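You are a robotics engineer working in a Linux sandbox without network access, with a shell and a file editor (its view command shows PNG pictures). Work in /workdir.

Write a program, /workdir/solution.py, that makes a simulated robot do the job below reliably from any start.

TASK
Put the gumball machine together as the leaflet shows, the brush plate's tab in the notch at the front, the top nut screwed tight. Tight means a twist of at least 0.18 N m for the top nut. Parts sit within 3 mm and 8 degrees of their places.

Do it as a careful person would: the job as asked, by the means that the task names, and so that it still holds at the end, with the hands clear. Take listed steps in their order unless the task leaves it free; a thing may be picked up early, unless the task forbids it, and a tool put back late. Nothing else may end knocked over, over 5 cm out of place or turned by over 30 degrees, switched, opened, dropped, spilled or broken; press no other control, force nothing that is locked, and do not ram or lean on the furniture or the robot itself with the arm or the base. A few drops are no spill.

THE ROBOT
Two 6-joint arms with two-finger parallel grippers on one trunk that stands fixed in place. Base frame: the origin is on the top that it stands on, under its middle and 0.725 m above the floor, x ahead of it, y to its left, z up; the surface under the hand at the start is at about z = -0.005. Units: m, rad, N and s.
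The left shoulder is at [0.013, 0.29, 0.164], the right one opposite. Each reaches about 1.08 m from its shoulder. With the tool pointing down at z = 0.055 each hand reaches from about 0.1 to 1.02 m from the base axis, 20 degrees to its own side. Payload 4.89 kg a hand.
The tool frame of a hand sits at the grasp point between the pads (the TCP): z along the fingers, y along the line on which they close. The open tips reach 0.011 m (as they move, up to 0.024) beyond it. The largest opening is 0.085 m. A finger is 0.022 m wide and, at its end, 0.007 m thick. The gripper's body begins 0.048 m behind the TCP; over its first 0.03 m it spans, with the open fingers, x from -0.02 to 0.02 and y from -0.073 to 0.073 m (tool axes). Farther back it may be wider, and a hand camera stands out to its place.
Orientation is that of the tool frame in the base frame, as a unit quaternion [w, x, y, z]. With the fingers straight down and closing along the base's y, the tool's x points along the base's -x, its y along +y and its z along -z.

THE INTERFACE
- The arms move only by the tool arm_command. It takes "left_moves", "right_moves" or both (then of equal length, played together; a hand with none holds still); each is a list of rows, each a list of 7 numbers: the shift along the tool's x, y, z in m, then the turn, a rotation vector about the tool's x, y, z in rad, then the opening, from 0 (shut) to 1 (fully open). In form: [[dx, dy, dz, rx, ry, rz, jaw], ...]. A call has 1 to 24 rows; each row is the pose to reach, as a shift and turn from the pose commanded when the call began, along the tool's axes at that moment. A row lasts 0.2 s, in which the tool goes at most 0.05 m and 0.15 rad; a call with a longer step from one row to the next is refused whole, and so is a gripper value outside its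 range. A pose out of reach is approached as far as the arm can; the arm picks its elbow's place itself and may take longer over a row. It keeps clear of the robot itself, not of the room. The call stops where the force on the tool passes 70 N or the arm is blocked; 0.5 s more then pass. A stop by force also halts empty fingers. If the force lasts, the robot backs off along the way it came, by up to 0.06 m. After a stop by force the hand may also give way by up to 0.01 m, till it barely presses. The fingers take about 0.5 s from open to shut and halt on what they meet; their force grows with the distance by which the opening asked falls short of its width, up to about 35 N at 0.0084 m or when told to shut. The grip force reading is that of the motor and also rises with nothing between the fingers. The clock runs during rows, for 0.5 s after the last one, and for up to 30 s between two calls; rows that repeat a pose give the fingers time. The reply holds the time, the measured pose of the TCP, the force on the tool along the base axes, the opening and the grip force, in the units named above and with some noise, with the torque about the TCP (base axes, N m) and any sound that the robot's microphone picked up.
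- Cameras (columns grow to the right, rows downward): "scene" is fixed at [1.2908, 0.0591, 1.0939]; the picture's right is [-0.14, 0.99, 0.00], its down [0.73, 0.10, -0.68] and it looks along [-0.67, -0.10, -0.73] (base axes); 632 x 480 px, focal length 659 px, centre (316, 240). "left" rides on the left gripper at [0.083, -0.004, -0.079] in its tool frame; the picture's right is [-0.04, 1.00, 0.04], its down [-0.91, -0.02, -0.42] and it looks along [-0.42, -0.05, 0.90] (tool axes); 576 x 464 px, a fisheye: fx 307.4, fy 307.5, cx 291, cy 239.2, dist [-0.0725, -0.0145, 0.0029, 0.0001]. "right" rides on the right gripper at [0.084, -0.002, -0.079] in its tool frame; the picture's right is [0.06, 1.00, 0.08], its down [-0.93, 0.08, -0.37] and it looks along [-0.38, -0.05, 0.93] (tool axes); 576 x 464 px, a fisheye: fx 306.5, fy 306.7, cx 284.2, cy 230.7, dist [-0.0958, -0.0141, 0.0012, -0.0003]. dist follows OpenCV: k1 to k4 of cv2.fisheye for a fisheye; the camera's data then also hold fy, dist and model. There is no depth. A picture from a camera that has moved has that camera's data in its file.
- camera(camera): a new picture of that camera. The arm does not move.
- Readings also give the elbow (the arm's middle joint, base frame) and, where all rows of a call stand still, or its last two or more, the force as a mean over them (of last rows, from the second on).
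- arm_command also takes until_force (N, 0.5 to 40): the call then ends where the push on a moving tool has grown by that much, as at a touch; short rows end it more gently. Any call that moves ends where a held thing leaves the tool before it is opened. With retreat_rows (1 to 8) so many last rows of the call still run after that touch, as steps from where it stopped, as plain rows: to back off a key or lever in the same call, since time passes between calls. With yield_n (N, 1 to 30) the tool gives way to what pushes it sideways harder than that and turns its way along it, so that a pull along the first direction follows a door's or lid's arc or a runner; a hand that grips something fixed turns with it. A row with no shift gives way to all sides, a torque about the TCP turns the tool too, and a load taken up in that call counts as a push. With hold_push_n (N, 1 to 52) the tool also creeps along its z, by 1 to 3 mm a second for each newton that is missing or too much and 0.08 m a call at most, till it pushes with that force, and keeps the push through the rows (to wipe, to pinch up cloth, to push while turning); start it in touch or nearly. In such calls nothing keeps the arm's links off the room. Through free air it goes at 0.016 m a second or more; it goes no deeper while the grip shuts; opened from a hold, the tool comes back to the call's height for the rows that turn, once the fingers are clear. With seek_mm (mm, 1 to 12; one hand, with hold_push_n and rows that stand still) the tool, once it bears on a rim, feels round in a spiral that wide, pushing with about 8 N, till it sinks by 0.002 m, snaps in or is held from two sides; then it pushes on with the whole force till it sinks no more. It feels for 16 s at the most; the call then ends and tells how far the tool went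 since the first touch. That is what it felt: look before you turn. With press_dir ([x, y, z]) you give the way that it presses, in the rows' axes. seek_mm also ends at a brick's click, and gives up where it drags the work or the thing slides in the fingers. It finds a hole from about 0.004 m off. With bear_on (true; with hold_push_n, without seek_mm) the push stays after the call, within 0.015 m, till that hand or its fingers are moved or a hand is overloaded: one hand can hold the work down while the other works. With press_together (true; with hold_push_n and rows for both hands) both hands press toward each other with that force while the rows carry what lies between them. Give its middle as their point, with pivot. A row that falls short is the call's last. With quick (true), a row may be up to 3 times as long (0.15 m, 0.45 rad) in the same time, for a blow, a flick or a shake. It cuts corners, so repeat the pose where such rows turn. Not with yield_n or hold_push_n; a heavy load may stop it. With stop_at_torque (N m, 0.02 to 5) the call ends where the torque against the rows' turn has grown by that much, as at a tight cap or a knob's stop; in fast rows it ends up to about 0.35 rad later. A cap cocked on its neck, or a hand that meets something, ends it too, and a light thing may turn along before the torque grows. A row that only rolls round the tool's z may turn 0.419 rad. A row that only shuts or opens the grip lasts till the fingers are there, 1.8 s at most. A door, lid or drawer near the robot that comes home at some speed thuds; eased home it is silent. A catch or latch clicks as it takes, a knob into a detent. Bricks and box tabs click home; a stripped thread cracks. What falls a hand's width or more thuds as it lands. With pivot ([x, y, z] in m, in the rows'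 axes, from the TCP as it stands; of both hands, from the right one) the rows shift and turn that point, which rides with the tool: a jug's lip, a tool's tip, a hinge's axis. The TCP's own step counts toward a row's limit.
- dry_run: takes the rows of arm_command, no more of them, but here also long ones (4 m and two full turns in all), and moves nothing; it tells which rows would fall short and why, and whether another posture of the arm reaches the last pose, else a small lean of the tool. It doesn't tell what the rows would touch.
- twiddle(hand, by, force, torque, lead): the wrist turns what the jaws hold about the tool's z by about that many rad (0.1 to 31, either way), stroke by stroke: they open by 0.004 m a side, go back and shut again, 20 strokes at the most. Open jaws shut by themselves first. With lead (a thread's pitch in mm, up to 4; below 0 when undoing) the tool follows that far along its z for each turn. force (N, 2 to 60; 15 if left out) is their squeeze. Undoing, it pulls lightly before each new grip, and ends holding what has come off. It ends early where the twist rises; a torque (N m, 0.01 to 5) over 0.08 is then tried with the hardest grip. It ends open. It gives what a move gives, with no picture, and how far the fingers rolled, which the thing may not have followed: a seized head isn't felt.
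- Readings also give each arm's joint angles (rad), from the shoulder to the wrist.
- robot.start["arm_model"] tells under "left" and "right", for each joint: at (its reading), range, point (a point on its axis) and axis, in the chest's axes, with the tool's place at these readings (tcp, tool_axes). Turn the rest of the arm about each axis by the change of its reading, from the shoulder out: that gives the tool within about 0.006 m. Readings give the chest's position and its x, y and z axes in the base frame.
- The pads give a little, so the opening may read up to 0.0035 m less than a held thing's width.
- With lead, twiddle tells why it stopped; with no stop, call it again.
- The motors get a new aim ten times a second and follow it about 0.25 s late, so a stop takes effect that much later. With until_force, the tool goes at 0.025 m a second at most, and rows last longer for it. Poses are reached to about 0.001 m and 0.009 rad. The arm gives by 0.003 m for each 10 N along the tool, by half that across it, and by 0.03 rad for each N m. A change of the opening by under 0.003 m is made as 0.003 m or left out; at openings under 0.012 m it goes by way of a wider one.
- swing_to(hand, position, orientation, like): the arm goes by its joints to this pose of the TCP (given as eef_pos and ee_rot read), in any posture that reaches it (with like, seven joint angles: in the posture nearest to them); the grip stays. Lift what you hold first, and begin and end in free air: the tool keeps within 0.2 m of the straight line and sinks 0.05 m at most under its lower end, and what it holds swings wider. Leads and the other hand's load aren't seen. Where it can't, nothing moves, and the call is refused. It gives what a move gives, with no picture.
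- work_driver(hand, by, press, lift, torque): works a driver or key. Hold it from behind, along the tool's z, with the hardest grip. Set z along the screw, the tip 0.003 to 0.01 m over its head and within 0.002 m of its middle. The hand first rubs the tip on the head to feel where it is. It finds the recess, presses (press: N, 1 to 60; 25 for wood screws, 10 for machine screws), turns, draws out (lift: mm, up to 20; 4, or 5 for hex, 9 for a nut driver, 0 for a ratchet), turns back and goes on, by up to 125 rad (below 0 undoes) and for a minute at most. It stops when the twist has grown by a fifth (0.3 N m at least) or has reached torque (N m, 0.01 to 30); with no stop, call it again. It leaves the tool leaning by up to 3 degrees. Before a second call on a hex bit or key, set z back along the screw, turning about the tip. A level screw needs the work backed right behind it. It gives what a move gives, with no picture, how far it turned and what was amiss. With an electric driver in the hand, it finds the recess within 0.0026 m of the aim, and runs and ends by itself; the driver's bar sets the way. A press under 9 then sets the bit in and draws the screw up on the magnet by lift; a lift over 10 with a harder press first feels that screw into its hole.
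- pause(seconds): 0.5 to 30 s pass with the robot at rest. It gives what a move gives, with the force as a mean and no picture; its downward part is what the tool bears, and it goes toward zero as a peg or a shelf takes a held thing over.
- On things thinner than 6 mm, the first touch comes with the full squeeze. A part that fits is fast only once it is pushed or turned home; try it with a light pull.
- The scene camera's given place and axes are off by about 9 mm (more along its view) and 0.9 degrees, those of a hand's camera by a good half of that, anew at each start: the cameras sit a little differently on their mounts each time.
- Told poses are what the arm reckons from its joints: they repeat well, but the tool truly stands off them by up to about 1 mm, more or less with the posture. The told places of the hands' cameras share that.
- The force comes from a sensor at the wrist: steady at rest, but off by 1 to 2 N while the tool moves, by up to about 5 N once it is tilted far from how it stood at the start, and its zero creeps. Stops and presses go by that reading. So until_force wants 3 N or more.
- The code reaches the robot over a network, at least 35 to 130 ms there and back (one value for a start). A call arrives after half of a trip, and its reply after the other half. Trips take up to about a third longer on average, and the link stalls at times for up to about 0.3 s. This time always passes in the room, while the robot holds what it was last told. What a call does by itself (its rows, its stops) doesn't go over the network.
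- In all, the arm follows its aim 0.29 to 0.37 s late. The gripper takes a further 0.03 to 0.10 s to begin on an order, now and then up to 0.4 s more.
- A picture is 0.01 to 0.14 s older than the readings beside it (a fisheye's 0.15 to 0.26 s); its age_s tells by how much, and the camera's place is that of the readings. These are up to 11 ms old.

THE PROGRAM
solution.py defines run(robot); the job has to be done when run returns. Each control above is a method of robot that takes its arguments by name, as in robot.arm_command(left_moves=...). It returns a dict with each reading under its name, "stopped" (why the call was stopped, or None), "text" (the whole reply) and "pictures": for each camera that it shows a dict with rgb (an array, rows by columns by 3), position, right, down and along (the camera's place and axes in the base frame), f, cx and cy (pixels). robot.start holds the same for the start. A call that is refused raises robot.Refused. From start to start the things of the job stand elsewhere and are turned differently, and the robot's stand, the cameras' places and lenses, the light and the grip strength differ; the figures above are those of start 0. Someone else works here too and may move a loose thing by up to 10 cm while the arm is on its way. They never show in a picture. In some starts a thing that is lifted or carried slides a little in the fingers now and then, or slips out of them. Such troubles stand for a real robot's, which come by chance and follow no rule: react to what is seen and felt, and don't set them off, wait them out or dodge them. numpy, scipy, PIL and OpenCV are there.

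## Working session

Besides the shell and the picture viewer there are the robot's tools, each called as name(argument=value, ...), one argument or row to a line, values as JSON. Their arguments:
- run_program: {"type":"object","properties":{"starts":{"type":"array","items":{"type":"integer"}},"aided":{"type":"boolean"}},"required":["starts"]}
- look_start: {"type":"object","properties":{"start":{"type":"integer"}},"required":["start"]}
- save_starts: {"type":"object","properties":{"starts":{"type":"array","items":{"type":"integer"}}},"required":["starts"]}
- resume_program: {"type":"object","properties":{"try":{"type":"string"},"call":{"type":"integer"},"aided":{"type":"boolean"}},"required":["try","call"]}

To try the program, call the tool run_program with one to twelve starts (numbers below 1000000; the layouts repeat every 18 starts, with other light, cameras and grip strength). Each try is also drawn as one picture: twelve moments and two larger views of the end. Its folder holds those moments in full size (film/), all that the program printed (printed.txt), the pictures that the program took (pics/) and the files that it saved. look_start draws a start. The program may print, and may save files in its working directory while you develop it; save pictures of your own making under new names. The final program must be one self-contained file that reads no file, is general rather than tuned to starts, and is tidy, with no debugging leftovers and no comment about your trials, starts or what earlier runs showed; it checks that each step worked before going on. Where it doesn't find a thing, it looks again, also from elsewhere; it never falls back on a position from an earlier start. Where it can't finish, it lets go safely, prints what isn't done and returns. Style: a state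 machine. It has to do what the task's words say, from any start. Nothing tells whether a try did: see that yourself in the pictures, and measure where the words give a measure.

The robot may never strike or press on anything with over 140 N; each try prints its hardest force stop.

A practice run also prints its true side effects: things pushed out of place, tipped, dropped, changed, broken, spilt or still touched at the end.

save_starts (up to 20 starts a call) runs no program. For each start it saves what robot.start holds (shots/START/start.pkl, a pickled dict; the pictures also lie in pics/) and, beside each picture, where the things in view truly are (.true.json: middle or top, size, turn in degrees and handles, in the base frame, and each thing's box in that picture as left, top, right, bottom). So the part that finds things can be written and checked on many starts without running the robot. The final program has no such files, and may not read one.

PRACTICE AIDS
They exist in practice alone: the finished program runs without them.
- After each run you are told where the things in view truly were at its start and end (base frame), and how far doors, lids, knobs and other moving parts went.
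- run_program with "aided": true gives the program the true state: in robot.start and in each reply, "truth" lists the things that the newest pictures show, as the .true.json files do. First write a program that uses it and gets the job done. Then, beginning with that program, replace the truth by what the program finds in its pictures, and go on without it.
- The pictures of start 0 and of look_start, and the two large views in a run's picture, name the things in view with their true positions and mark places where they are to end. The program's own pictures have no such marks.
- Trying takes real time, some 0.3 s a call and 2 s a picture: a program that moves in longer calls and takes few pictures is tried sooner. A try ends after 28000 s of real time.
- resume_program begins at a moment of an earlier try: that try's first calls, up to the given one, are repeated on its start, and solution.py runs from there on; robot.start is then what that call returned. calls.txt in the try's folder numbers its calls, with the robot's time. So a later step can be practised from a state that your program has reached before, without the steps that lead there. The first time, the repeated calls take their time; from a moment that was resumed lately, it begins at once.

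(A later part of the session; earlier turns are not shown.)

```bash
cd /workdir && cat src/d_view.py src/e_parts.py
```

```text
# ---------------------------------------------------------------------------------------------
# Pictures
# ---------------------------------------------------------------------------------------------

def told_pose(picture):
    axes = np.column_stack([picture["right"], picture["down"], picture["along"]])
    return frame(picture["position"], Rotation.from_matrix(axes).as_matrix())


def sample(image, pixels, method=cv2.INTER_LINEAR):
    """The image's values at pixels (any shape x 2); zero outside of it."""
    flat = np.reshape(pixels, (-1, 2)).astype(np.float32)
    padded = np.pad(flat, ((0, -len(flat) % 512 or 512), (0, 0))).reshape(-1, 512, 2)
    values = cv2.remap(image, padded, None, method).reshape(-1, *image.shape[2:])
    return values[:len(flat)].reshape(*np.shape(pixels)[:-1], *image.shape[2:])


class Lens:
    """A hand camera's fisheye optics, the correction to the pose that is told for it, and its colours."""

    def __init__(self, picture):
        self.focal = np.array([picture["f"], picture["fy"]])
        self.centre = np.array([picture["cx"], picture["cy"]])
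        self.terms = np.append(picture["dist"][::-1], 1)
        self.correction = np.eye(4)
        self.table_tone = self.table_green = None
        height, width = picture["rgb"].shape[:2]
        self.all_rays = self.rays(np.stack(np.meshgrid(np.arange(width), np.arange(height)), -1))

    def bent(self, angle):
        angle = np.minimum(angle, 1.4)
        return angle * np.polyval(self.terms, angle ** 2)

    def pixels(self, points):
        aside = length(points[..., :2]) + 1e-12
        scale = self.bent(np.arctan2(aside, points[..., 2])) / aside
        return self.centre + self.focal * points[..., :2] * scale[..., None]

    def rays(self, pixels):
        flat = (pixels - self.centre) / self.focal
        angles = np.linspace(0, 1.4, 1000)
        angle = np.interp(length(flat), np.maximum.accumulate(self.bent(angles)), angles)[..., None]
        return np.concatenate([unit(flat) * np.sin(angle), np.cos(angle)], -1)


class View:
    """One picture, with the place that it was taken from; balls and solids cover what blocks the sight."""

    def __init__(self, picture, lens, balls=np.zeros((0, 4)), solids=()):
        self.rgb, self.lens, self.told = np.ascontiguousarray(picture["rgb"], np.uint8), lens, told_pose(picture)
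        self.smooth = cv2.GaussianBlur(self.rgb.astype(np.float32), (0, 0), 0.8)
        self.balls, self.solids = balls, list(solids)
        self.clear = self.unblocked()

    @property
    def pose(self):
        return self.told @ self.lens.correction

    @property
    def eye(self):
        return self.pose[:3, 3]

    def pixels(self, points):
        return self.lens.pixels(apply(inverse(self.pose), points))

    def rays(self, pixels):
        return self.lens.rays(np.asarray(pixels, float)) @ self.pose[:3, :3].T

    @cached_property
    def tones(self):
        """For each pixel, on a log scale: how green, how warm and how bright it is."""
        logs = np.log(cv2.GaussianBlur(self.smooth, (0, 0), 1) + 8)
        return logs @ np.float32([[-0.5, 0.5, 0.33], [1, 0, 0.34], [-0.5, -0.5, 0.33]])

    @cached_property
    def table(self):
        """Which pixels have the colour of the table."""
        green, warm, _ = np.moveaxis(self.tones - self.lens.table_tone, -1, 0)
        return np.uint8((green > -0.5 * self.lens.table_green)
                        & (np.abs(warm) < 0.04 + 0.35 * (green + self.lens.table_green)))

    @cached_property
    def paper(self):
        """How much each pixel looks like a part of a white sheet, from 0 to 1."""
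        green, warm, bright = np.moveaxis(self.tones - self.lens.table_tone, -1, 0)
        white = np.clip(1 + 2 * bright, 0, 1) * np.clip(-4 * green / self.lens.table_green - 1.7, 0, 1)
        white = cv2.morphologyEx(np.float32(white * (np.abs(warm - 0.05) < 0.11)), cv2.MORPH_OPEN, np.ones((3, 3)))
        return cv2.morphologyEx(white, cv2.MORPH_CLOSE, cv2.getStructuringElement(cv2.MORPH_ELLIPSE, (21, 21)))

    @cached_property
    def ink(self):
        return np.uint8(cv2.morphologyEx(self.tones[..., 2], cv2.MORPH_BLACKHAT, np.ones((11, 11))) * self.paper > 0.2)

    @cached_property
    def red(self):
        return np.uint8(self.smooth[..., 0] > 1.5 * self.smooth[..., 1] + 5)

    def unblocked(self):
        """Which pixels have a free sight."""
        centres = apply(inverse(self.pose), self.balls[:, :3])
        limits = np.sqrt(np.maximum(1 - (self.balls[:, 3] / length(centres)) ** 2, 0))
        clear = np.all(self.lens.all_rays[2::4, 2::4] @ unit(centres).T < limits, -1)
        clear = cv2.resize(np.uint8(clear), self.rgb.shape[1::-1]) * (self.lens.all_rays[..., 2] > np.cos(1.07))
        for corners in self.solids:
            between = np.linspace(corners[:, None], corners[None], 4).reshape(-1, 3)
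            cv2.fillConvexPoly(clear, cv2.convexHull(np.int32(np.rint(self.pixels(between)))), 0)
        return clear

    def without(self, solids):
        """The same view, but blind for what these solids cover."""
        view = copy.copy(self)
        view.solids = self.solids + list(solids)
        view.clear = view.unblocked()
        return view


def least_squares(residuals, guess, spread, tolerance, rounds=4):
    """Gauss-Newton with Cauchy weights; spread tells how far from zero each unknown may lie."""
    values = np.array(guess, float)
    for _ in range(rounds):
        errors = residuals(values)
        slopes = np.column_stack([(residuals(values + step) - errors) / 1e-6
                                  for step in 1e-6 * np.eye(len(values))])
        weighted = slopes.T / (tolerance ** 2 + errors ** 2)
        values -= np.linalg.solve(weighted @ slopes + np.diag(spread ** -2.0),
                                  weighted @ errors + values / spread ** 2)
    return values


def small_pose(values):
    return frame(values[:3], rotation(values[3:6]))


# A shade weighs red, green and blue. At an edge it falls outward; with ANY, each change counts.
# With a fourth number of 1, a thin line of that shade is meant instead of an edge.
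ANY, BRIGHT, DARK = (0, 0, 0, 0), (0.4, 0.4, 0.4, 0), (-0.4, -0.4, -0.4, 0)
RED, BLUE, YELLOW, WHITE = (0.3, -0.45, 0.15, 0), (-0.3, -0.15, 0.45, 0), (0.5, 0, -0.5, 0), (0.4, 0, 0.4, 0)
SHADOW, NOT_GREEN, DARK_LINE, PALE_LINE = (0, -1.5, 0, 0), (1, -1.8, 1, 0), (0, -1.5, 0, 1), (0, 0.5, 0.5, 1)


@dataclass
class Edges:
    """Samples of an outline: points, directions along it and out of the thing, and shades."""
    points: np.ndarray
    along: np.ndarray
    outward: np.ndarray
    shades: np.ndarray

    def __post_init__(self):
        for name, values in vars(self).items():
            setattr(self, name, np.broadcast_to(values, (len(self.points), np.shape(values)[-1])))

    def __add__(self, other):
        return Edges(*map(np.concatenate, zip(vars(self).values(), vars(other).values())))

    def __getitem__(self, chosen):
        return Edges(*(values[chosen] for values in vars(self).values()))

    def seen(self, view, pose):
        """Their pixels, and their outward normals in the picture, with the thing at that pose."""
        pixels, ahead, outside = view.pixels(apply(pose, [
            self.points, self.points + 0.1 * MM * self.along, self.points + 0.1 * MM * self.outward]))
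        normals = unit(ahead - pixels) @ QUARTER_TURN
        return pixels, normals * np.sign(np.sum(normals * (outside - pixels), -1, keepdims=True))


def joined(edges):
    return sum(edges[1:], edges[0])


def straight_edge(first, last, outward, shade, count):
    return Edges(np.linspace(first, last, count + 2)[1:-1], unit(np.subtract(last, first)), outward, shade)


def edge_strength(view, pixels, normals, shades):
    """How much the picture looks like these edges or lines at these pixels."""
    def colours(offset):
        return sample(view.smooth, pixels + offset * normals)

    change = colours(-0.75) - colours(0.75)
    if shades[..., 3].any():
        change = np.where(shades[..., 3:], colours(0) - (colours(-2) + colours(2)) / 2, change)
    weights = shades[..., :3]
    strength = np.where(weights.any(-1), np.sum(change * weights, -1), 0.7 * length(change))
    return strength * sample(view.clear, pixels, cv2.INTER_NEAREST)


def nearest_edges(view, pixels, normals, shades, reach):
    """The places of the edges within reach along the normals, and their strengths (0: none)."""
    steps = np.arange(-reach, reach + 0.1, 0.5)
    spots = pixels[:, None] + steps[:, None] * normals[:, None]
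    strength = edge_strength(view, spots, normals[:, None], shades[:, None])
    before, middle, after = strength[:, :-2], strength[:, 1:-1], strength[:, 2:]
    peaks = np.where((middle >= before) & (middle > after) & (before > 0) & (after > 0), middle, 0)
    best = np.arange(len(pixels)), np.argmax(peaks / (1 + (steps[1:-1] / reach) ** 2), 1)
    fine = 0.25 * (before - after)[best] / np.minimum((before - 2 * middle + after)[best], -1e-6)
    return spots[:, 1:-1][best] + np.clip(fine, -0.5, 0.5)[:, None] * normals, peaks[best]


def best_shift(view, pixels, normals, shades, reach):
    """The shift of a whole outline, within reach, that lays it on the most edges."""
    best, step = np.zeros(2), 1.5 if reach > 8 else 1.0
    for span in (np.arange(-reach, reach + 0.1, step), np.arange(-1, 1.1, 0.5)):
        shifts = best + np.stack(np.meshgrid(span, span), -1).reshape(-1, 2)
        strength = edge_strength(view, pixels + shifts[:, None], normals, shades)
        best = shifts[np.argmax(np.sqrt(np.clip(strength, 0, 40)).sum(1))]
    return best


def calibrate_colour(views):
    """Learn the tone in which a camera shows the table, and how much greener that is than plain things."""
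    lens = views[0].lens
    tones = np.concatenate([view.tones[(lens.all_rays @ view.pose[2, :3] < -0.5) & (view.clear > 0)]
                            for view in views])
    parting = np.percentile(tones[:, 0], 90) - 0.05
    for _ in range(4):
        lens.table_tone = np.median(tones[tones[:, 0] > parting], 0)
        plain = (tones[:, 0] < parting) & np.all(np.abs(tones - lens.table_tone) < (1, 0.15, 0.7), 1)
        lens.table_green = max(lens.table_tone[0] - np.median(np.append(tones[plain, 0], 0)), 0.06)
        parting = lens.table_tone[0] - lens.table_green / 2


def keypoints(view):
    """Rays (camera frame) and descriptors of the marks that a view shows when laid flat."""
    span = np.linspace(-1.5, 1.5, 840)
    ground = np.stack([*np.meshgrid(span, -span), np.full((len(span),) * 2, -1.0)], -1)
    ground = (ground @ view.told[:3, :3]).astype(np.float32)
    pixels = view.lens.pixels(ground)
    grey = sample(cv2.cvtColor(view.rgb, cv2.COLOR_RGB2GRAY), pixels, cv2.INTER_CUBIC)
    clear = cv2.erode(sample(view.clear, pixels, cv2.INTER_NEAREST), np.ones((15, 15)))
    marks, descriptors = cv2.SIFT_create(2500, contrastThreshold=0.03,
                                         enable_precise_upscale=True).detectAndCompute(grey, clear)
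    return unit(sample(ground, np.reshape([mark.pt for mark in marks], (-1, 2)))), descriptors


def calibrate_aim(views):
    """Correct a hand camera's axes so that the rays to the same marks meet in all its views."""
    marks = [keypoints(view) for view in views]
    matches = []
    for first, second in itertools.combinations(range(len(views)), 2):
        (rays, descriptors), (other_rays, other_descriptors) = marks[first], marks[second]
        if min(len(rays), len(other_rays)) > 1:
            matches += [(first, second, *rays[best.queryIdx], *other_rays[best.trainIdx])
                        for best, rival in cv2.BFMatcher().knnMatch(descriptors, other_descriptors, k=2)
                        if best.distance < 0.75 * rival.distance]
    matches = np.reshape(matches, (-1, 8))
    told = np.array([view.told for view in views])

    def misses(values):
        poses = (told @ small_pose(values))[matches[:, :2].astype(int)]
        rays = np.einsum("npij,npj->npi", poses[..., :3, :3], matches[:, 2:].reshape(-1, 2, 3))
        normals = np.cross((poses[:, 1, :3, 3] - poses[:, 0, :3, 3])[:, None], rays)
        return np.sum(normals[:, 0] * rays[:, 1], -1) / length(length(normals))

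    values, spread = np.zeros(6), np.repeat([4 * MM, 0.5 * DEG], 3)
    matches = matches[np.abs(misses(values)) < 0.06]
    for tolerance in (0.02, 0.006, 0.002, 0.001):
        values = least_squares(misses, values, spread, tolerance)
    views[0].lens.correction = frame(axes=rotation(values[3:]))
    return np.sum(np.abs(misses(values)) < 0.002)


def calibrate_place(views, mount, opening):
    """Correct a hand camera's place so that it shows the open fingers where they are."""
    lens, tip, side = views[0].lens, pad_tip(opening), PAD_HALF_WIDTH
    blend = View(dict(rgb=np.mean([view.rgb for view in views], 0), position=mount[:3, 3],
                      right=mount[:3, 0], down=mount[:3, 1], along=mount[:3, 2]), lens)
    edges = joined([edge for y in (opening / 2, -opening / 2) for edge in (
        straight_edge((-side, y, tip - 0.034), (-side, y, tip - 0.002), (0, -y, 0), DARK, 20),
        straight_edge((0.002 - side, y, tip), (side - 0.002, y, tip), (0, -y, 0), DARK, 12),
        straight_edge((side - 0.0006, y, tip - 0.0006), (side - 0.0006, 1.165 * y, tip - 0.0006),
                      (1, 0, 1), DARK, 8))])
    offset = np.zeros(3)
    for reach, tolerance in ((30, 3.0), (8, 1.5), (2, 0.7), (0, 0.4)):
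        pixels, normals = edges.seen(blend, frame(offset))
        for finger in (edges.points[:, 1] > 0, edges.points[:, 1] < 0):
            pixels[finger] += best_shift(blend, pixels[finger], normals[finger], edges.shades[finger], reach)
        found, strength = nearest_edges(blend, pixels, normals, edges.shades, 2.5)

        def misses(values):
            return np.sum((blend.pixels(edges.points + values) - found) * normals, -1)[strength > 0]

        offset = least_squares(misses, offset, np.full(3, 5 * MM), tolerance)
    lens.correction[:3, 3] = -offset @ mount[:3, :3]
    return np.sum(np.abs(misses(offset)) < 0.7) / len(edges.points)


# ---------------------------------------------------------------------------------------------
# The parts' outlines, and their fit to pictures
#
# Sizes here are in mm, for a machine of scale 1; the true scale is found at each start. A part's
# frame lies on its axis at its foot, with z up and x toward the front (notch, tab).
# ---------------------------------------------------------------------------------------------

def circle(radius, squareness=2):
    """A contour round the axis; a radius below zero makes it that of a hole."""
    ring = heading(np.sign(radius) * np.linspace(0, 2 * np.pi, int(np.clip(abs(radius) * 2.5, 25, 73))))[:, :2]
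    return abs(radius) * ring / np.linalg.norm(ring, squareness, axis=1, keepdims=True)


def polyline(*corners, step=3):
    legs = [np.linspace(first, last, int(length(np.subtract(last, first)) / step) + 2)[:-1]
            for first, last in zip(corners, corners[1:])]
    return np.concatenate(legs + [corners[-1:]])


def arc(radius, first, last):
    return radius * heading(np.linspace(first, last, int((last - first) / 4) + 2) * DEG)[:, :2]


def at_height(contour, height):
    return np.column_stack([contour, np.full(len(contour), height)])


@dataclass
class Rim:
    """A level edge, by its contour with the material on the left."""
    contour: np.ndarray
    height: float
    shade: tuple

    def edges(self, eye):
        corners = MM * at_height(self.contour, self.height)
        along = unit(np.diff(corners, axis=0))
        return Edges((corners[1:] + corners[:-1]) / 2, along, np.cross(along, UP), self.shade)

    def support(self, normals):
        """Where planes with these normals touch the rim, if it is round."""
        radius = length(self.contour[0]) * np.sign(self.contour[1, 1])
        return MM * (radius * unit(normals * [1, 1, 0]) + self.height * UP)


@dataclass
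class Shaft:
    """The two flanks of a cylinder on the axis."""
    radius: float
    bottom: float
    top: float
    shade: tuple

    def edges(self, eye):
        count = int((self.top - self.bottom) * length(unit(eye - self.top * MM * UP)[:2]) / 2)
        spread = np.arccos(min(self.radius * MM / (length(eye[:2]) + 1e-9), 1))
        return joined([straight_edge(MM * (self.radius * side + self.bottom * UP),
                                     MM * (self.radius * side + self.top * UP), side, self.shade, count)
                       for side in heading(azimuth(eye) + np.array([-spread, spread]))])


@dataclass
class Hull:
    """The silhouette of a convex body, by its corners."""
    corners: np.ndarray
    shade: tuple
    step: float = 5

    def edges(self, eye):
        corners = MM * self.corners
        axes = np.linalg.svd((corners.mean(0) - eye)[None])[2]
        rays = (corners - eye) @ axes.T
        order = cv2.convexHull(np.float32(rays[:, 1:] / rays[:, :1]), returnPoints=False)[:, 0]
        sides = corners[np.roll(order, -1)] - corners[order]
        ends = np.cumsum(length(sides))
        way = np.arange(0, ends[-1], self.step * MM)
        side = np.searchsorted(ends, way)
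        along = unit(sides[side])
        points = (corners[order] + sides)[side] - (ends[side] - way)[:, None] * along
        outward = np.cross(along, unit(points - eye))
        return Edges(points, along, outward * np.sign(outward @ (eye - corners.mean(0)))[:, None], self.shade)


@dataclass
class Ball:
    """A sphere on the axis, of which only a belt is there."""
    radius: float
    middle: float
    belt: float
    shade: tuple

    def edges(self, eye):
        centre, radius = self.middle * MM * UP, self.radius * MM
        toward, share = unit(eye - centre), min(radius / length(eye - centre), 1)
        ring = heading(all_round(120))[:, :2] @ np.linalg.svd(toward[None])[2][1:]
        outward = share * toward + np.sqrt(1 - share ** 2) * ring
        edges = Edges(centre + radius * outward, np.cross(toward, ring), outward, self.shade)
        return edges[np.abs(outward[:, 2]) * self.radius < self.belt / 2]

    def support(self, normals):
        return MM * (self.middle * UP + self.radius * normals)


@dataclass(eq=False)
class Part:
    """A part's looks.

    mark is the round feature by which it is found; column (radius, top) hides the features behind it;
    it looks the same every period degrees (0: it is round); opaque lists prisms that can't be seen
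    through; details are features that show only from close by.
    """
    name: str
    radius: float
    height: float
    features: list
    mark: object
    column: tuple = (0, 0)
    period: int = 0
    opaque: list = ()
    details: list = ()

    def edges(self, eye):
        close = length(eye - self.height * MM * UP) < 0.21
        edges = joined([feature.edges(eye) for feature in [*self.features, *self.details * int(close)]])
        (radius, top), sight = np.array(self.column) * MM, eye - edges.points
        nearest = -np.sum(edges.points[:, :2] * sight[:, :2], -1) / (length(sight[:, :2]) ** 2 + 1e-12)
        share = np.minimum(nearest, (top - edges.points[:, 2]) / np.maximum(sight[:, 2], 1e-6))
        behind = (share > 0) & (length((edges.points + share[:, None] * sight)[:, :2]) < radius)
        return edges[~behind | (length(edges.points[:, :2]) < radius + 0.5 * MM)]


def marked(name, radius, height, features, **more):
    return Part(name, radius, height, features, features[0], **more)


WHEEL = marked("candy wheel", 41.3, 27.2, [
    Rim(circle(41.3), 11.3, WHITE), Rim(circle(-3.3), 27.2, BRIGHT),
    *(Rim(circle(-10.6) + 26.3 * out[:2], 11.3, WHITE) for out in heading(all_round(3)))], period=120,
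    opaque=[(circle(43)[::3], 0, 12)])
PLATE = Part("brush plate", 45.3, 16.9, [
    Rim(circle(-8.25), 16.9, BRIGHT), Rim(circle(12), 16.9, ANY),
    Rim(arc(41.2, -73, -8), 1.8, ANY), Rim(arc(41.2, 8, 73), 1.8, ANY),
    Rim(polyline((41.5, -4.5), (45.2, -4.5), (45.2, 4.5), (41.5, 4.5), step=1.5), 1.8, ANY),
    Rim(polyline((10.6, 39.8), (-2.5, 13.5), step=2), 1.8, ANY),
    Rim(polyline((-2.5, -13.5), (10.6, -39.8), step=2), 1.8, ANY)],
    Rim(circle(41.2), 1.8, NOT_GREEN), column=(12.2, 16.9), period=360,
    opaque=[(np.concatenate([arc(47, -78, 78)[::3], circle(14)[::3]]), 0, 4), (circle(13.5), 0, 17)])
SLEEVE = marked("rod sleeve", 14.3, 80, [
    Rim(circle(14.3), 3.4, YELLOW), Shaft(7.15, 15, 80, YELLOW), Rim(circle(7.15), 80, YELLOW),
    Rim(circle(-3.15), 80, BRIGHT)], column=(7.5, 80), opaque=[(circle(16), 0, 4), (circle(8.5), 0, 80)])
GASKET = marked("gasket", 54.4, 7.4, [Rim(circle(54.4), 6.6, BLUE), Rim(circle(-46.2), 6.6, BLUE)],
                opaque=[(np.concatenate([circle(56)[at:at + 7:3], circle(45)[at:at + 7:3]]), 0, 7.4)
                        for at in range(0, 72, 6)])
GLOBE = Part("globe", 67, 115, [Ball(63.9, 57.6, 84, DARK_LINE)], Ball(66.7, 57.6, 84, SHADOW),
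             details=[Rim(circle(-46.5), 115, NOT_GREEN), Rim(circle(49.8), 115, NOT_GREEN),
                      Rim(circle(47.5), 6.5, DARK_LINE)])
LID = marked("lid", 52.7, 31, [Rim(circle(52.7), 9, RED), Rim(circle(-3.2), 31, BRIGHT)],
             opaque=[(circle(54.5)[::3], 4, 10)])
NUT = Part("top nut", 12, 23.6, [Rim(circle(11.05), 23.5, ANY)], Rim(circle(11.05), 23.5, NOT_GREEN),
           opaque=[(circle(13), 0, 24)])
BODY = np.concatenate([at_height(circle(65.6, 3.8), 1), at_height(circle(65.6, 3.8), 8),
                       at_height(circle(58.3, 4.1), 68.3)])
BASE = Part("base", 82, 227, [Rim(circle(43.95), 93.3, PALE_LINE), Shaft(2.8, 150, 227, ANY),
                              Rim(circle(2.45), 226.5, ANY), Hull(BODY, RED)], Rim(circle(42.3), 93.3, RED), period=90)


def may_move(shifts=(), turns=(), growth=0.0):
    """The freedom of a fit, from vectors along which the thing may shift and about which it may turn."""
    return np.array([(*shift, 0, 0, 0, 0) for shift in shifts] + [(0, 0, 0, *turn, 0) for turn in turns]
                    + [(0, 0, 0, 0, 0, 0, growth)])


def on_the_level(part, rise=0.0, growth=0.0):
    """The freedom of a part that stands on something level."""
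    return may_move(np.diag([0.01, 0.01, rise]), [0.2 * bool(part.period) * UP], growth)


@dataclass
class Thing:
    """A part somewhere. seen tells how many of its outlines were in sight, agreement their share on edges."""
    part: Part
    pose: np.ndarray
    scale: float
    seen: float = 0.0
    agreement: float = 0.0

    @property
    def position(self):
        return self.pose[:3, 3]

    @property
    def sized(self):
        return self.pose @ np.diag([self.scale] * 3 + [1])

    def point(self, height):
        return apply(self.sized, height * MM * UP)

    def balls(self):
        """Balls (x, y, z, radius) that cover it."""
        radius, half = self.part.radius, self.part.height / 2
        size = max(min(radius, half), 15)
        centres = (half * UP + max(radius - size, 0) * heading(all_round(8))
                   + max(half - size, 0) * np.outer(np.linspace(-1, 1, 8), UP))
        return at_height(apply(self.sized, MM * centres), 1.2 * size * self.scale * MM)

    def solids(self):
        """Corners of convex bodies that cover what can't be seen through."""
        return [apply(self.sized, MM * np.concatenate([at_height(contour, height) for height in heights]))
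                for contour, *heights in self.part.opaque]

    def outline(self, view):
        """The edges that a view can show of it, with their pixels and normals, and their share of all."""
        edges = self.part.edges(apply(inverse(self.pose), view.eye) / self.scale)
        pixels, normals = edges.seen(view, self.sized)
        clear = sample(view.clear, pixels, cv2.INTER_NEAREST) > 0
        return edges[clear], pixels[clear], normals[clear], clear.mean()

    def promise(self, views, reach):
        """How much of an edge its outline finds when it is shifted within reach."""
        total = 0.0
        for view in views:
            edges, pixels, normals, share = self.outline(view)
            if share > 0.3:
                pixels += best_shift(view, pixels, normals, edges.shades, self.in_pixels(view, reach))
                total += np.sqrt(np.clip(edge_strength(view, pixels, normals, edges.shades), 0, 40)).mean()
        return total

    def in_pixels(self, view, size):
        return np.ceil(size * view.lens.focal[0] / length(view.eye - self.point(self.part.height / 2)))

    def judged(self, views):
        """The thing with its agreement: edges count where they lie on the outline and run along it."""
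        seen = agreed = 0.0
        for view in views:
            edges, pixels, normals, share = self.outline(view)
            if share > 0.3:
                found, strength = nearest_edges(view, pixels, normals, edges.shades, 1.5)
                across = np.abs(edge_strength(view, found, normals @ QUARTER_TURN, edges.shades))
                seen += share
                agreed += share * np.mean(np.clip((strength - 1.5 * across - 1) / 3, 0, 1))
        return replace(self, seen=seen, agreement=agreed / (seen + 1e-9))

    def fitted(self, views, freedom, reach, pivot=None):
        """The thing moved onto the edges that the views show within reach of its outline.

        Each row of freedom is a way in which it may move, and about how far: a shift (3 numbers),
        a turn about the pivot (3) and a growth (1).
        """
        pivot = frame(self.position if pivot is None else pivot)
        freedom = freedom[length(freedom) > 0]
        free = unit(freedom)

        def moved(values):
            change = values @ free
            return replace(self, pose=pivot @ small_pose(change) @ inverse(pivot) @ self.pose,
                           scale=self.scale + change[6])

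        def misses(values):
            sized = moved(values).sized
            return np.concatenate([np.sum((view.pixels(apply(sized, points)) - found) * normals, -1)
                                   for view, points, found, normals in matches] + [[]])

        values = np.zeros(len(free))
        for leap, step, tolerance in ((reach, 3, 2.0), (0, 3, 1.0), (0, 2, 0.6), (0, 2, 0.4)):
            thing, matches = moved(values), []
            for view in views:
                edges, pixels, normals, share = thing.outline(view)
                if share > 0.3:
                    if leap:
                        pixels += best_shift(view, pixels, normals, edges.shades, thing.in_pixels(view, leap))
                    found, strength = nearest_edges(view, pixels, normals, edges.shades, step)
                    matches.append((view, *(array[strength > 2] for array in (edges.points, found, normals))))
            values = least_squares(misses, values, length(freedom), tolerance, 2)
        return moved(values).judged(views)
```

```bash
cd /workdir && cat src/f_find.py src/g_bench.py
```

```text
# ---------------------------------------------------------------------------------------------
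# The search for things on the table
# ---------------------------------------------------------------------------------------------

MAP_CORNER, MAP_CELL, MAP_SHAPE = np.array([-0.3, -1.2]), 0.003, (500, 800)


def votes(view, part, scale, table):
    """A map of the table: each edge in the view votes for the place where the part's mark would touch it."""
    image = view.smooth @ np.float32(part.mark.shade[:3])
    slopes = [np.int16(cv2.Sobel(image, -1, *order)) for order in ((1, 0), (0, 1))]
    rows, columns = np.nonzero(cv2.Canny(*slopes, 10, 16, L2gradient=True) * view.clear)
    pixels, outward = np.column_stack([columns, rows]), -unit(np.dstack(slopes)[rows, columns])
    rays = view.rays(pixels)
    normals = unit(np.cross(view.rays(pixels + outward @ QUARTER_TURN), rays))
    starts = view.eye - scale * part.mark.support(normals)
    distances = (table - starts[:, 2]) / np.minimum(rays[:, 2], -0.01)
    cells = (starts[:, :2] + distances[:, None] * rays[:, :2] - MAP_CORNER) / MAP_CELL
    on_table = sample(view.table, pixels + 4 * outward, cv2.INTER_NEAREST) > 0
    weights = distances * np.where(on_table | (part is BASE), 1, 0.15)
    return np.histogram2d(*cells.T, MAP_SHAPE, [(-0.5, size - 0.5) for size in MAP_SHAPE], weights=weights)[0]


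def likely_places(views, part, scale, table):
    """Places where the part may stand, the likeliest first."""
    tally = np.float32(sum(votes(view, part, scale, table) for view in views))
    width = 1 + part.radius / 70
    tally = cv2.GaussianBlur(tally, (0, 0), width) - cv2.GaussianBlur(tally, (0, 0), 4 * width)
    peaks = np.argwhere((tally == cv2.dilate(tally, np.ones((9, 9)))) & (tally > 0.1 * tally.max()))
    return at_height(MAP_CORNER + MAP_CELL * peaks[np.argsort(-tally[tuple(peaks.T)])], table)


def share_of(views, points, mask):
    """The share of the points, over all views that have them in sight, at which a view's mask is set."""
    hits = sights = 0
    for view in views:
        pixels = view.pixels(points)
        clear = sample(view.clear, pixels, cv2.INTER_NEAREST) > 0
        hits, sights = hits + np.sum(sample(mask(view), pixels, cv2.INTER_NEAREST)[clear] > 0), sights + clear.sum()
    return hits / max(sights, 1)


def merit(thing, views):
    """How sure it is that the thing stands there: its edges agree, and bare table lies round it."""
    def share(radius, height, mask):
        return share_of(views, apply(thing.sized, at_height(circle(radius), height) * MM), mask)

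    bare = share(thing.part.radius + 10, 0, lambda view: view.table)
    coloured = thing.part is not LID or share(35, 14, lambda view: view.red) > 0.4
    return coloured * thing.agreement * min(1, 0.3 + 1.6 * bare) * min(1, thing.seen + 0.3)


def nearest_views(views, thing):
    return sorted((view for view in views if thing.outline(view)[3] > 0.5),
                  key=lambda view: length(view.eye - thing.position))[:5]


def search(views, part, scale, table, allowed, loose=False):
    """The part on the table, at a place that is allowed, or None. With loose, scale and table are guesses."""
    freedom = on_the_level(part, 0.005 * loose, 0.05 * loose)
    best, least = None, 0.5
    for place in list(filter(allowed, likely_places(views, part, scale, table)))[:10]:
        things = [Thing(part, upright(place, yaw * DEG), scale) for yaw in np.arange(0, part.period or 1, 6)]
        nearest = nearest_views(views, things[0])
        if len(nearest) > 1 or (nearest and length(nearest[0].eye - place) < 0.45):
            thing = max(things, key=lambda thing: thing.promise(nearest[:3], 0.003)).fitted(nearest, freedom, 0.005)
            if merit(thing, nearest) > least:
                best, least = thing, merit(thing, nearest)
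    return best


@dataclass
class Leaflet:
    """A sheet that leans over a foot sheet: x, y, the azimuth that it faces, and its width."""
    x: float
    y: float
    facing: float
    width: float
    table: float = -0.005

    FRONT = np.array([0.229, 0, 0])                             # in widths; both sheets begin here
    SHEETS = np.array([(-0.364, 0, 0.632), (-0.458, 0, 0)])

    def placed(self, points):
        return apply(upright((self.x, self.y, self.table), self.facing), self.width * np.array(points))

    def corners(self, margin=0.0):
        """The corners of both sheets (2 x 4 x 3, in widths), grown by a margin."""
        grown = margin / self.width
        return np.array([[self.FRONT + far * sheet + (2 * far - 1) * grown * unit(sheet) + (0, side * (0.5 + grown), 0)
                          for far, side in ((0, -1), (0, 1), (1, 1), (1, -1))] for sheet in self.SHEETS])

    def border(self, margin):
        corners = self.corners(margin)
        return np.linspace(corners, np.roll(corners, 1, 1), 9, axis=1)[:, 1:-1].reshape(2, -1, 3)

    def planes(self):
        slopes = np.array([0, 30, 60, 90, 120, 145, 171.5])[:, None] * DEG
        normals = np.concatenate([np.cos(slopes) * heading(self.facing) + np.sin(slopes) * UP,
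                                  heading(self.facing + np.array([-1, 1]) * np.pi / 2)])
        return np.column_stack([normals, np.max(self.placed(self.corners()) @ normals.T, (0, 1))])

    def contrast(self, views, margin):
        """How much more like paper the views look just inside of its outline than just outside."""
        inside, outside = (self.placed(self.border(side * margin)).reshape(-1, 3) for side in (-1, 1))
        eyes = np.array([view.eye for view in views])[:, None]
        rays, free = outside - eyes, True
        for corners in self.placed(self.corners()):
            sides = np.cross(corners - eyes, np.roll(corners, 1, 0) - eyes) @ rays.transpose(0, 2, 1)
            free = free & (np.abs(np.sign(sides).sum(1)) < 4)
        total, count = 0, 20
        for view, chosen in zip(views, free):
            pixels = view.pixels([inside[chosen], outside[chosen]])
            clear = sample(view.clear, pixels, cv2.INTER_NEAREST).all(0)
            total, count = total + np.sum((1, -1) @ sample(view.paper, pixels)[:, clear]), count + clear.sum()
        return total / count


def find_leaflets(views):
    cell = 0.02
    grid = MAP_CORNER - 0.2 + cell * np.moveaxis(np.indices((85, 140)), 0, -1)
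    layers = []
    for height in np.arange(-0.04, 0.33, cell):
        pixels = [view.pixels(np.insert(grid, 2, height, -1)) for view in views]
        clear = np.array([sample(view.clear, at, cv2.INTER_NEAREST) for view, at in zip(views, pixels)])
        paper = np.array([sample(view.paper, at) for view, at in zip(views, pixels)])
        layers.append((np.sum(clear * paper, 0) / (clear.sum(0) + 0.5)) ** 2)
    templates = [Leaflet(0, 0, facing, 0.42) for facing in all_round(48)]
    scores = np.array([sum(-side * np.roll(layers[z + 2], (-x, -y), (0, 1)) for side in (-1, 1)
                           for x, y, z in np.rint(leaflet.placed(leaflet.border(0.035 * side)[0]) / cell).astype(int))
                       for leaflet in templates])
    peaks = np.argwhere(scores == ndimage.maximum_filter(scores, 7, mode="wrap"))
    fits = []
    for turn, row, column in peaks[np.argsort(-scores[tuple(peaks.T)])[:10]]:
        values = np.array([*grid[row, column], templates[turn].facing, 0.42])
        for margin in (0.025, 0.01):
            fit = optimize.minimize(
                lambda values: -Leaflet(*values).contrast(views, margin), values, method="Nelder-Mead",
                options=dict(initial_simplex=values + margin * np.eye(5, 4, -1) * [1, 1, 4, 1], maxfev=70))
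            values = fit.x
        leaflet = Leaflet(*values)
        face = leaflet.placed([leaflet.border(-margin)[0] for margin in np.linspace(0.02, 0.12, 8)])
        fits.append((-fit.fun * min(1, share_of(views, face, lambda view: view.ink) / 0.1), leaflet))
    leaflets = []
    for score, leaflet in sorted(fits, key=lambda fit: -fit[0]):
        if score > 0.3 and all(np.hypot(leaflet.x - other.x, leaflet.y - other.y) > 0.3 for other in leaflets):
            leaflets.append(replace(leaflet, width=leaflet.width - 0.007))      # white sheets bloom
    return leaflets


# ---------------------------------------------------------------------------------------------
# The bench: what stands where, and how the arms get about
# ---------------------------------------------------------------------------------------------

PARTS = (WHEEL, PLATE, SLEEVE, GASKET, GLOBE, LID, NUT)
HIGH_WRIST = 0.66


class Bench:
    """things holds the base and the parts that lie on the table; built lists those on the machine."""

    def __init__(self, robot):
        self.link = Link(robot)
        self.hands = [Hand(self.link, side) for side in ("left", "right")]
        self.scale, self.table = 1.06, -0.005
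        self.things, self.built, self.leaflets, self.overview = {}, [], [], []

    def other(self, hand):
        return self.hands[hand is self.hands[0]]

    def view(self, hand, picture):
        balls = np.concatenate([hand.balls()[:2 + len(ARM_BALLS)], self.other(hand).balls(), MAST_BALLS])
        fingers = [apply(hand.pose(), corners) for corners in finger_solids(hand.read("width"))]
        return View(picture, hand.lens, balls, fingers)

    def look(self, hand):
        return self.view(hand, self.link.call("camera", camera=hand.side)["pictures"][hand.side])

    # Moving

    def space(self, hand, close_to=None, other=True):
        """The room for a hand; without other, that arm can make way."""
        posts = []
        for part, thing in self.things.items():
            sizes = [(part.radius, part.height)]
            if part is BASE:
                sizes = [(80, 70), (48, 98), (8, 236)] + [(67, 200)] * (GLOBE in self.built)
            posts += [(*thing.position[:2], radius * self.scale * MM, thing.point(height)[2], part is close_to)
                      for radius, height in sizes]
        return Space(hand.arm, hand.shape(), hand.load_shape(), self.table, posts,
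                     [leaflet.planes() for leaflet in self.leaflets], self.other(hand).balls()[:None if other else 3])

    def travel(self, hand, stance, close_to=None):
        path = self.space(hand, close_to).path(hand.stance(), stance)
        if path is None:
            raise Trouble(f"no free way for the {hand.side} arm")
        hand.follow(path, 0.14 if hand.load else 0.2)

    def make_way(self, hand, stances):
        """Put the other arm where it leaves this hand room for these stances and the ways between them."""
        idle = self.other(hand)
        route = np.concatenate([np.linspace(*leg, 6) for leg in itertools.pairwise([hand.stance(), *stances])])
        centres, radii = hand.arm.balls(route, hand.shape())
        parked = np.array([idle.stance()] + [(swing, reach, HIGH_WRIST, idle.stance()[TURN], 0)
                                             for swing in np.arange(-2.6, 2.61, 0.13) for reach in (0.2, 0.4)])
        idle_centres, idle_radii = idle.arm.balls(parked, idle.shape())
        room = np.min(ball_gaps(idle_centres, centres.reshape(-1, 3), np.tile(radii, len(route))) - idle_radii, 1)
        space = self.space(idle)
        turning = np.linspace(parked * [0, 1, 1, 1, 1] + parked[0] * [1, 0, 0, 0, 0], parked, 12)[2:]
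        free = self.space(idle, other=False).clearance(turning).min(0) > 0.02
        worth = np.minimum(room, 0.12) - 0.03 * np.abs(parked[:, SWING] - parked[0, SWING]) - 1.0 * ~free
        for best in np.argsort(-worth)[:3]:
            if worth[best] < min(room[0], 0.12) + 0.005:
                return
            path = space.path(parked[0], parked[best])
            if path:
                return idle.follow(path, 0.2)

    def look_at(self, point, distance, hands=None, taken=()):
        """A view of a point from above, from as far as can be from the views that were taken."""
        options = []
        for hand in hands or self.hands:
            yaws, leans = (values.ravel() for values in np.meshgrid(all_round(24), np.array([0, 25, 45]) * DEG))
            axes = tool_axes(yaws, leans)
            eyes = point - distance * axes @ hand.mount[:3, 2]
            stances = hand.arm.stance(eyes - axes @ hand.mount[:3, 3], yaws, leans)
            room = self.space(hand, other=False).clearance(stances)
            worth = 4 * np.minimum(room, 0.04) - 0.06 * length((stances - hand.stance()) * STANCE_METRES)
            worth += np.min([length(eyes - view.eye) for view in taken] or [0], 0)
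            options += [(worth[at], hand, stances[at]) for at in np.flatnonzero(room > 0.012)]
        for _, hand, stance in sorted(options, key=lambda option: -option[0])[:12:3]:
            with contextlib.suppress(Trouble):
                self.make_way(hand, [stance])
                self.travel(hand, stance)
                return self.look(hand)
        raise Trouble("no place to look from")

    # Finding

    def look_round(self):
        """Raise both hands over all that may stand on the table, look about, and calibrate the cameras."""
        views = {hand: [self.view(hand, self.link.robot.start["pictures"][hand.side])] for hand in self.hands}
        for hand in self.hands:
            start, high = hand.stance(), hand.stance()
            high[HEIGHT] = HIGH_WRIST
            upward = np.linspace(start, high, 12)
            high[REACH] = np.clip(start[REACH], 0.3, 0.58) if start[REACH] > 0 else -0.22
            hand.follow([start, *upward[hand.arm.joints(upward)[1]][-1:], high], 0.2)
        for hand, own in views.items():
            stance = hand.stance()
            sense = 1 if stance[TURN] > 0 else -1
            for turn, lean in ((2.2, 40), (1.1, -5), (0, 45), (-1.1, -5), (-2.2, 40)):
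                stance[[TURN, LEAN]] = sense * turn, lean * DEG
                with contextlib.suppress(Trouble):
                    self.travel(hand, stance)
                    own.append(self.look(hand))
            self.draw_in(hand)
            calibrate_aim(own)
            calibrate_place(own, hand.mount, hand.read("width"))
            for view in own:
                view.clear = view.unblocked()
            calibrate_colour(own)
        return sum(views.values(), [])

    def draw_in(self, hand):
        """Bring the hand upright and near its shoulder; an arm that reaches backward comes round to the front."""
        stance = hand.stance()
        backward = stance[REACH] < 0
        stance[[REACH, HEIGHT, LEAN]] = (-0.2, 0.74, 0) if backward else (0.35, HIGH_WRIST, 0)
        self.travel(hand, stance)
        if backward:
            stance[REACH] = 0.2
            hand.swing_to(stance)

    def may_lie(self, part, place):
        """A part of this machine lies near its base (other nuts lie farther off), and not in another thing."""
        apart = {other: length((thing.position - place)[:2]) for other, thing in self.things.items()
                 if other is not part}
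        return (apart.get(BASE, 0) < (0.48 if part is NUT else 0.65)
                and all(distance > other.radius * MM * (0.85 if other in (BASE, PLATE) else 1)
                        for other, distance in apart.items()))

    def find(self, part, views, near=None, loose=False):
        """Search the views for a part, anywhere or near a place; whether it was found."""
        def allowed(place):
            return self.may_lie(part, place) and (near is None or length((place - near)[:2]) < 0.16)

        thing = search(views, part, self.scale, self.table, allowed, loose)
        if thing:
            self.things[part] = thing
        return bool(thing)

    def hunt(self, parts, views, middle):
        """Find these parts, looking from ever more places round the middle where they don't show."""
        spots = [middle + reach * out for reach, count in ((0, 1), (0.2, 5), (0.4, 9))
                 for out in heading(all_round(count))]

        def known(spot):
            points = spot + 0.07 * heading(all_round(12))
            return sum(np.mean(sample(view.clear * (view.paper < 0.5), view.pixels(points), cv2.INTER_NEAREST))
                       / length(view.eye - spot) ** 2 for view in views)

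        missing = [part for part in parts if not self.find(part, views)]
        while missing and spots:
            spots.sort(key=known)
            with contextlib.suppress(Trouble):
                views.append(self.look_at(spots.pop(0), 0.36 if {BASE, GLOBE}.isdisjoint(missing) else 0.46))
                missing = [part for part in missing if not self.find(part, views)]
        if missing:
            raise Trouble("not found: " + ", ".join(part.name for part in missing))

    def survey(self):
        views = self.look_round()
        self.leaflets = find_leaflets(views)
        plain = [self.things[part] for part in (BASE, WHEEL, LID, GASKET) if self.find(part, views, loose=True)]
        if plain:
            self.scale, self.table = np.median([(thing.scale, thing.position[2]) for thing in plain], 0)
        self.find(GLOBE, views)
        self.hunt([BASE], views, np.array([0.45, 0, self.table]))
        self.overview = views + self.measure_base(views)
        self.leaflets = [replace(leaflet, table=self.table) for leaflet in self.leaflets]
        self.hunt([GLOBE, WHEEL, LID, GASKET, SLEEVE, PLATE, NUT], self.overview, self.things[BASE].position)

    def free_spots(self, part):
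        """Places round the base where the table is bare, those with much room and near the part first."""
        spots = self.things[BASE].position + np.concatenate(
            [reach * heading(all_round(int(100 * reach))) for reach in (0.19, 0.24, 0.29, 0.35)])
        room = np.min([length(spots - thing.position) - other.radius * self.scale * MM
                       for other, thing in self.things.items() if other is not part], 0) - part.radius * MM
        worth = np.minimum(room, 0.1) - 0.25 * length(spots - self.things[part].position)
        patch = np.concatenate([(part.radius + 35) * MM * share * heading(all_round(10)) for share in (0.2, 0.6, 1)])
        return (spots[at] for at in np.argsort(-worth) if room[at] > 0.04 and all(
            share_of(self.overview, point[None], lambda view: view.table) > 0.6 for point in spots[at] + patch))

    def measure_base(self, far_views=()):
        """Take the base's size, height and front from close by; the views that were taken for it."""
        views = []
        while len(views) < 6:
            views.append(self.look_at(self.things[BASE].point(70), 0.34, taken=views))
            base = self.things[BASE].fitted(views, on_the_level(BASE, 0.001, 0.005), 0.006)
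            if base.judged(views[-1:]).agreement < 0.4:
                views = views[-1:]
                self.hunt([BASE], views, base.position)
                far_views = []
                continue
            sides = [replace(base, pose=base.pose @ upright((0, 0, 0), turn)) for turn in all_round(4)]
            chrome = [np.mean([0.5] + [1 - red for view in [*views, *far_views] for red in face_colours(side, view)])
                      for side in sides]
            if len(views) >= 3 and np.diff(np.sort(chrome))[-1] > 0.25:
                self.things[BASE] = sides[np.argmax(chrome)]
                self.scale, self.table = base.scale, base.position[2]
                return views
        raise Trouble("the front of the base was not made out")


def face_colours(base, view):
    """Which points on the base's front are red in a view: on the coin plate, none are."""
    points = at_height(polyline((62, -15), (62, 15)), 42) * MM
    facing = unit(apply(inverse(base.pose), view.eye) - points * base.scale)[:, 0] > 0.12
    pixels = view.pixels(apply(base.sized, points))
    return np.float32(sample(view.red, pixels, cv2.INTER_NEAREST))[
        facing & (sample(view.clear, pixels, cv2.INTER_NEAREST) > 0)]
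```

```bash
cd /workdir && cat src/h_grips.py
```

```text
# ---------------------------------------------------------------------------------------------
# How each part is held, and where it goes (mm at scale 1)
# ---------------------------------------------------------------------------------------------

@dataclass
class Step:
    part: Part
    holds: tuple        # each a lean of the hand (degrees) and how far the pads' lower corner passes the axis
    width: float        # of what the pads close on
    aside: float        # of the grip from the part's axis: rings are taken by their wall
    low: float          # height of the pads' lower corner on the part
    entry: float        # height on the machine at which the part's foot meets its guide
    stop: float         # height down to which the hand can bring it
    seat: float         # height at which it ends


FROM_ABOVE = (0, -11)
TABLE_HOLDS = ((15, -8), FROM_ABOVE, (27, -5), (36, -2), (48, 0))
ROD_TOP, OVER_ROD, COLLAR_RADIUS, COLLAR_TOP = 227, 252, 45.1, 93.5
HOVER = 0.1
STEPS = [
    Step(WHEEL, ((56, 6), (50, 0)), 14, 0, 12.3, ROD_TOP, 70.3, 70.3),
    Step(PLATE, ((56, 5), (50, 0)), 24, 0, 5.5, ROD_TOP, 82, 82),
    Step(SLEEVE, ((31, -3), (45, 6)), 14.3, 0, 54, ROD_TOP, 98, 98),
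    Step(GASKET, ((56, 2), (42, 0), (34, -2)), 8.2, 50.3, 2, COLLAR_TOP, 91, 70.5),
    Step(GLOBE, ((42, -1), FROM_ABOVE), 4, 48.3, 102.5, COLLAR_TOP, 77.7, 77.7),
    Step(LID, ((50, 4), (35, -1), FROM_ABOVE), 23.8, 0, 20, ROD_TOP, 186, 186),
    Step(NUT, (FROM_ABOVE,), 24, 0, 4, ROD_TOP, 222, 216.7)]


@dataclass
class Grip:
    """A way to carry a step's part. side tells on which side of a ring's axis the hand is."""
    hand: Hand
    step: Step
    hold: tuple
    side: int
    pick_yaw: float = 0.0
    place_yaw: float = 0.0
    room: float = 0.0

    @property
    def lean(self):
        return self.hold[0] * DEG

    def stance(self, foot, yaw, scale):
        """The stances that hold the part upright with its foot there; foot and yaw broadcast."""
        corner = (-PAD_HALF_WIDTH, -self.side * self.step.aside * scale * MM, pad_tip(self.step.width * scale * MM))
        place = foot + self.step.low * scale * MM * UP - self.hold[1] * MM * heading(yaw)
        return self.hand.arm.stance(place - tool_axes(yaw, self.lean) @ corner, yaw, self.lean)


def room_for(bench, grip, close_to, feet, yaws):
    """The least clearance of a grip over these places of the part's foot, for each yaw; and the stances."""
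    stances = grip.stance(np.array(feet)[:, None], yaws, bench.scale)
    space = bench.space(grip.hand, close_to, other=False)
    space.in_tool = grip.hand.shape(grip.step.width * MM + 0.014)
    return space.clearance(stances).min(0), stances


def best_grip(bench, step, source, spot=None):
    """The best grip with which one hand takes the part from a pose to its seat, or to a spot on the table."""
    base, yaws, hover = bench.things[BASE], all_round(48), np.outer([0, HOVER], UP)
    if spot is None:
        target, holds, close_to, feet = base.pose, step.holds, BASE, [base.point(step.stop), base.point(OVER_ROD + 15)]
    else:
        target, holds, close_to, feet = spot, TABLE_HOLDS, step.part, spot[:3, 3] + hover
    turns = yaws
    if step.part.period:
        turns = yaw_of(target) - yaw_of(source) + np.arange(0, 360, step.part.period) * DEG
    best, best_worth = None, -np.inf
    for hand, hold, side in itertools.product(bench.hands, holds, (1, -1) if step.aside else (0,)):
        grip = Grip(hand, step, hold, side)
        pick_room, picks = room_for(bench, grip, step.part, source[:3, 3] + hover, yaws)
        place_room, places = room_for(bench, grip, close_to, feet, yaws + turns[0])
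        ends = (np.arange(48)[:, None] + np.rint((turns - turns[0]) / yaws[1]).astype(int)) % 48
        room = np.minimum(pick_room[:, None], place_room[ends])
        pick_turn, place_turn = picks[0, :, TURN, None], places[0, ends, TURN]
        worth = (np.minimum(room, 0.035) + 4 * np.minimum(room, 0.01) + 0.1 * np.minimum(place_room[ends], 0.06)
                 - (0.012 if spot is None else 0.001) * holds.index(hold)
                 - 0.001 * (np.abs(pick_turn - place_turn) + 0.5 * pick_turn ** 2 + place_turn ** 2)
                 - 0.03 * np.maximum(1 - hand.arm.joints(places[1])[0][ends, 2], 0) - 1.0 * (room < 0.001))
        pick, turn = np.unravel_index(np.argmax(worth), worth.shape)
        if room[pick, turn] >= 0.001 and worth[pick, turn] > best_worth:
            best = replace(grip, pick_yaw=yaws[pick], place_yaw=yaws[pick] + turns[turn], room=room[pick, turn])
            best_worth = worth[pick, turn]
    return best


def plan_carry(bench, step):
    """A grip, and the spot where the part is first set down for a better grip (None: it goes straight on)."""
    source = bench.things[step.part].pose
    direct = best_grip(bench, step, source)
    plans = [(direct.room + 0.003, direct, None)] if direct else []
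    if not direct or direct.room < 0.007:
        in_place = best_grip(bench, step, source, source)
        turns = {0: [0], 120: [0, 40, -40], 360: [0, 70, -70, 140, -140]}[step.part.period] if in_place else []
        for place, turn in itertools.product(itertools.islice(bench.free_spots(step.part), 16), turns):
            spot = upright(place, yaw_of(source) + turn * DEG)
            second = best_grip(bench, step, spot)
            first = second and second.room > 0.001 + 0.009 * bool(direct) and best_grip(bench, step, source, spot)
            if first:
                plans.append((min(first.room, second.room - 0.006), first, spot))
                if plans[-1][0] > min(0.01, in_place.room - 0.002):
                    break
    if not plans:
        raise Trouble(f"no hand can take the {step.part.name} to the machine")
    return max(plans, key=lambda plan: plan[0])[1:]
```

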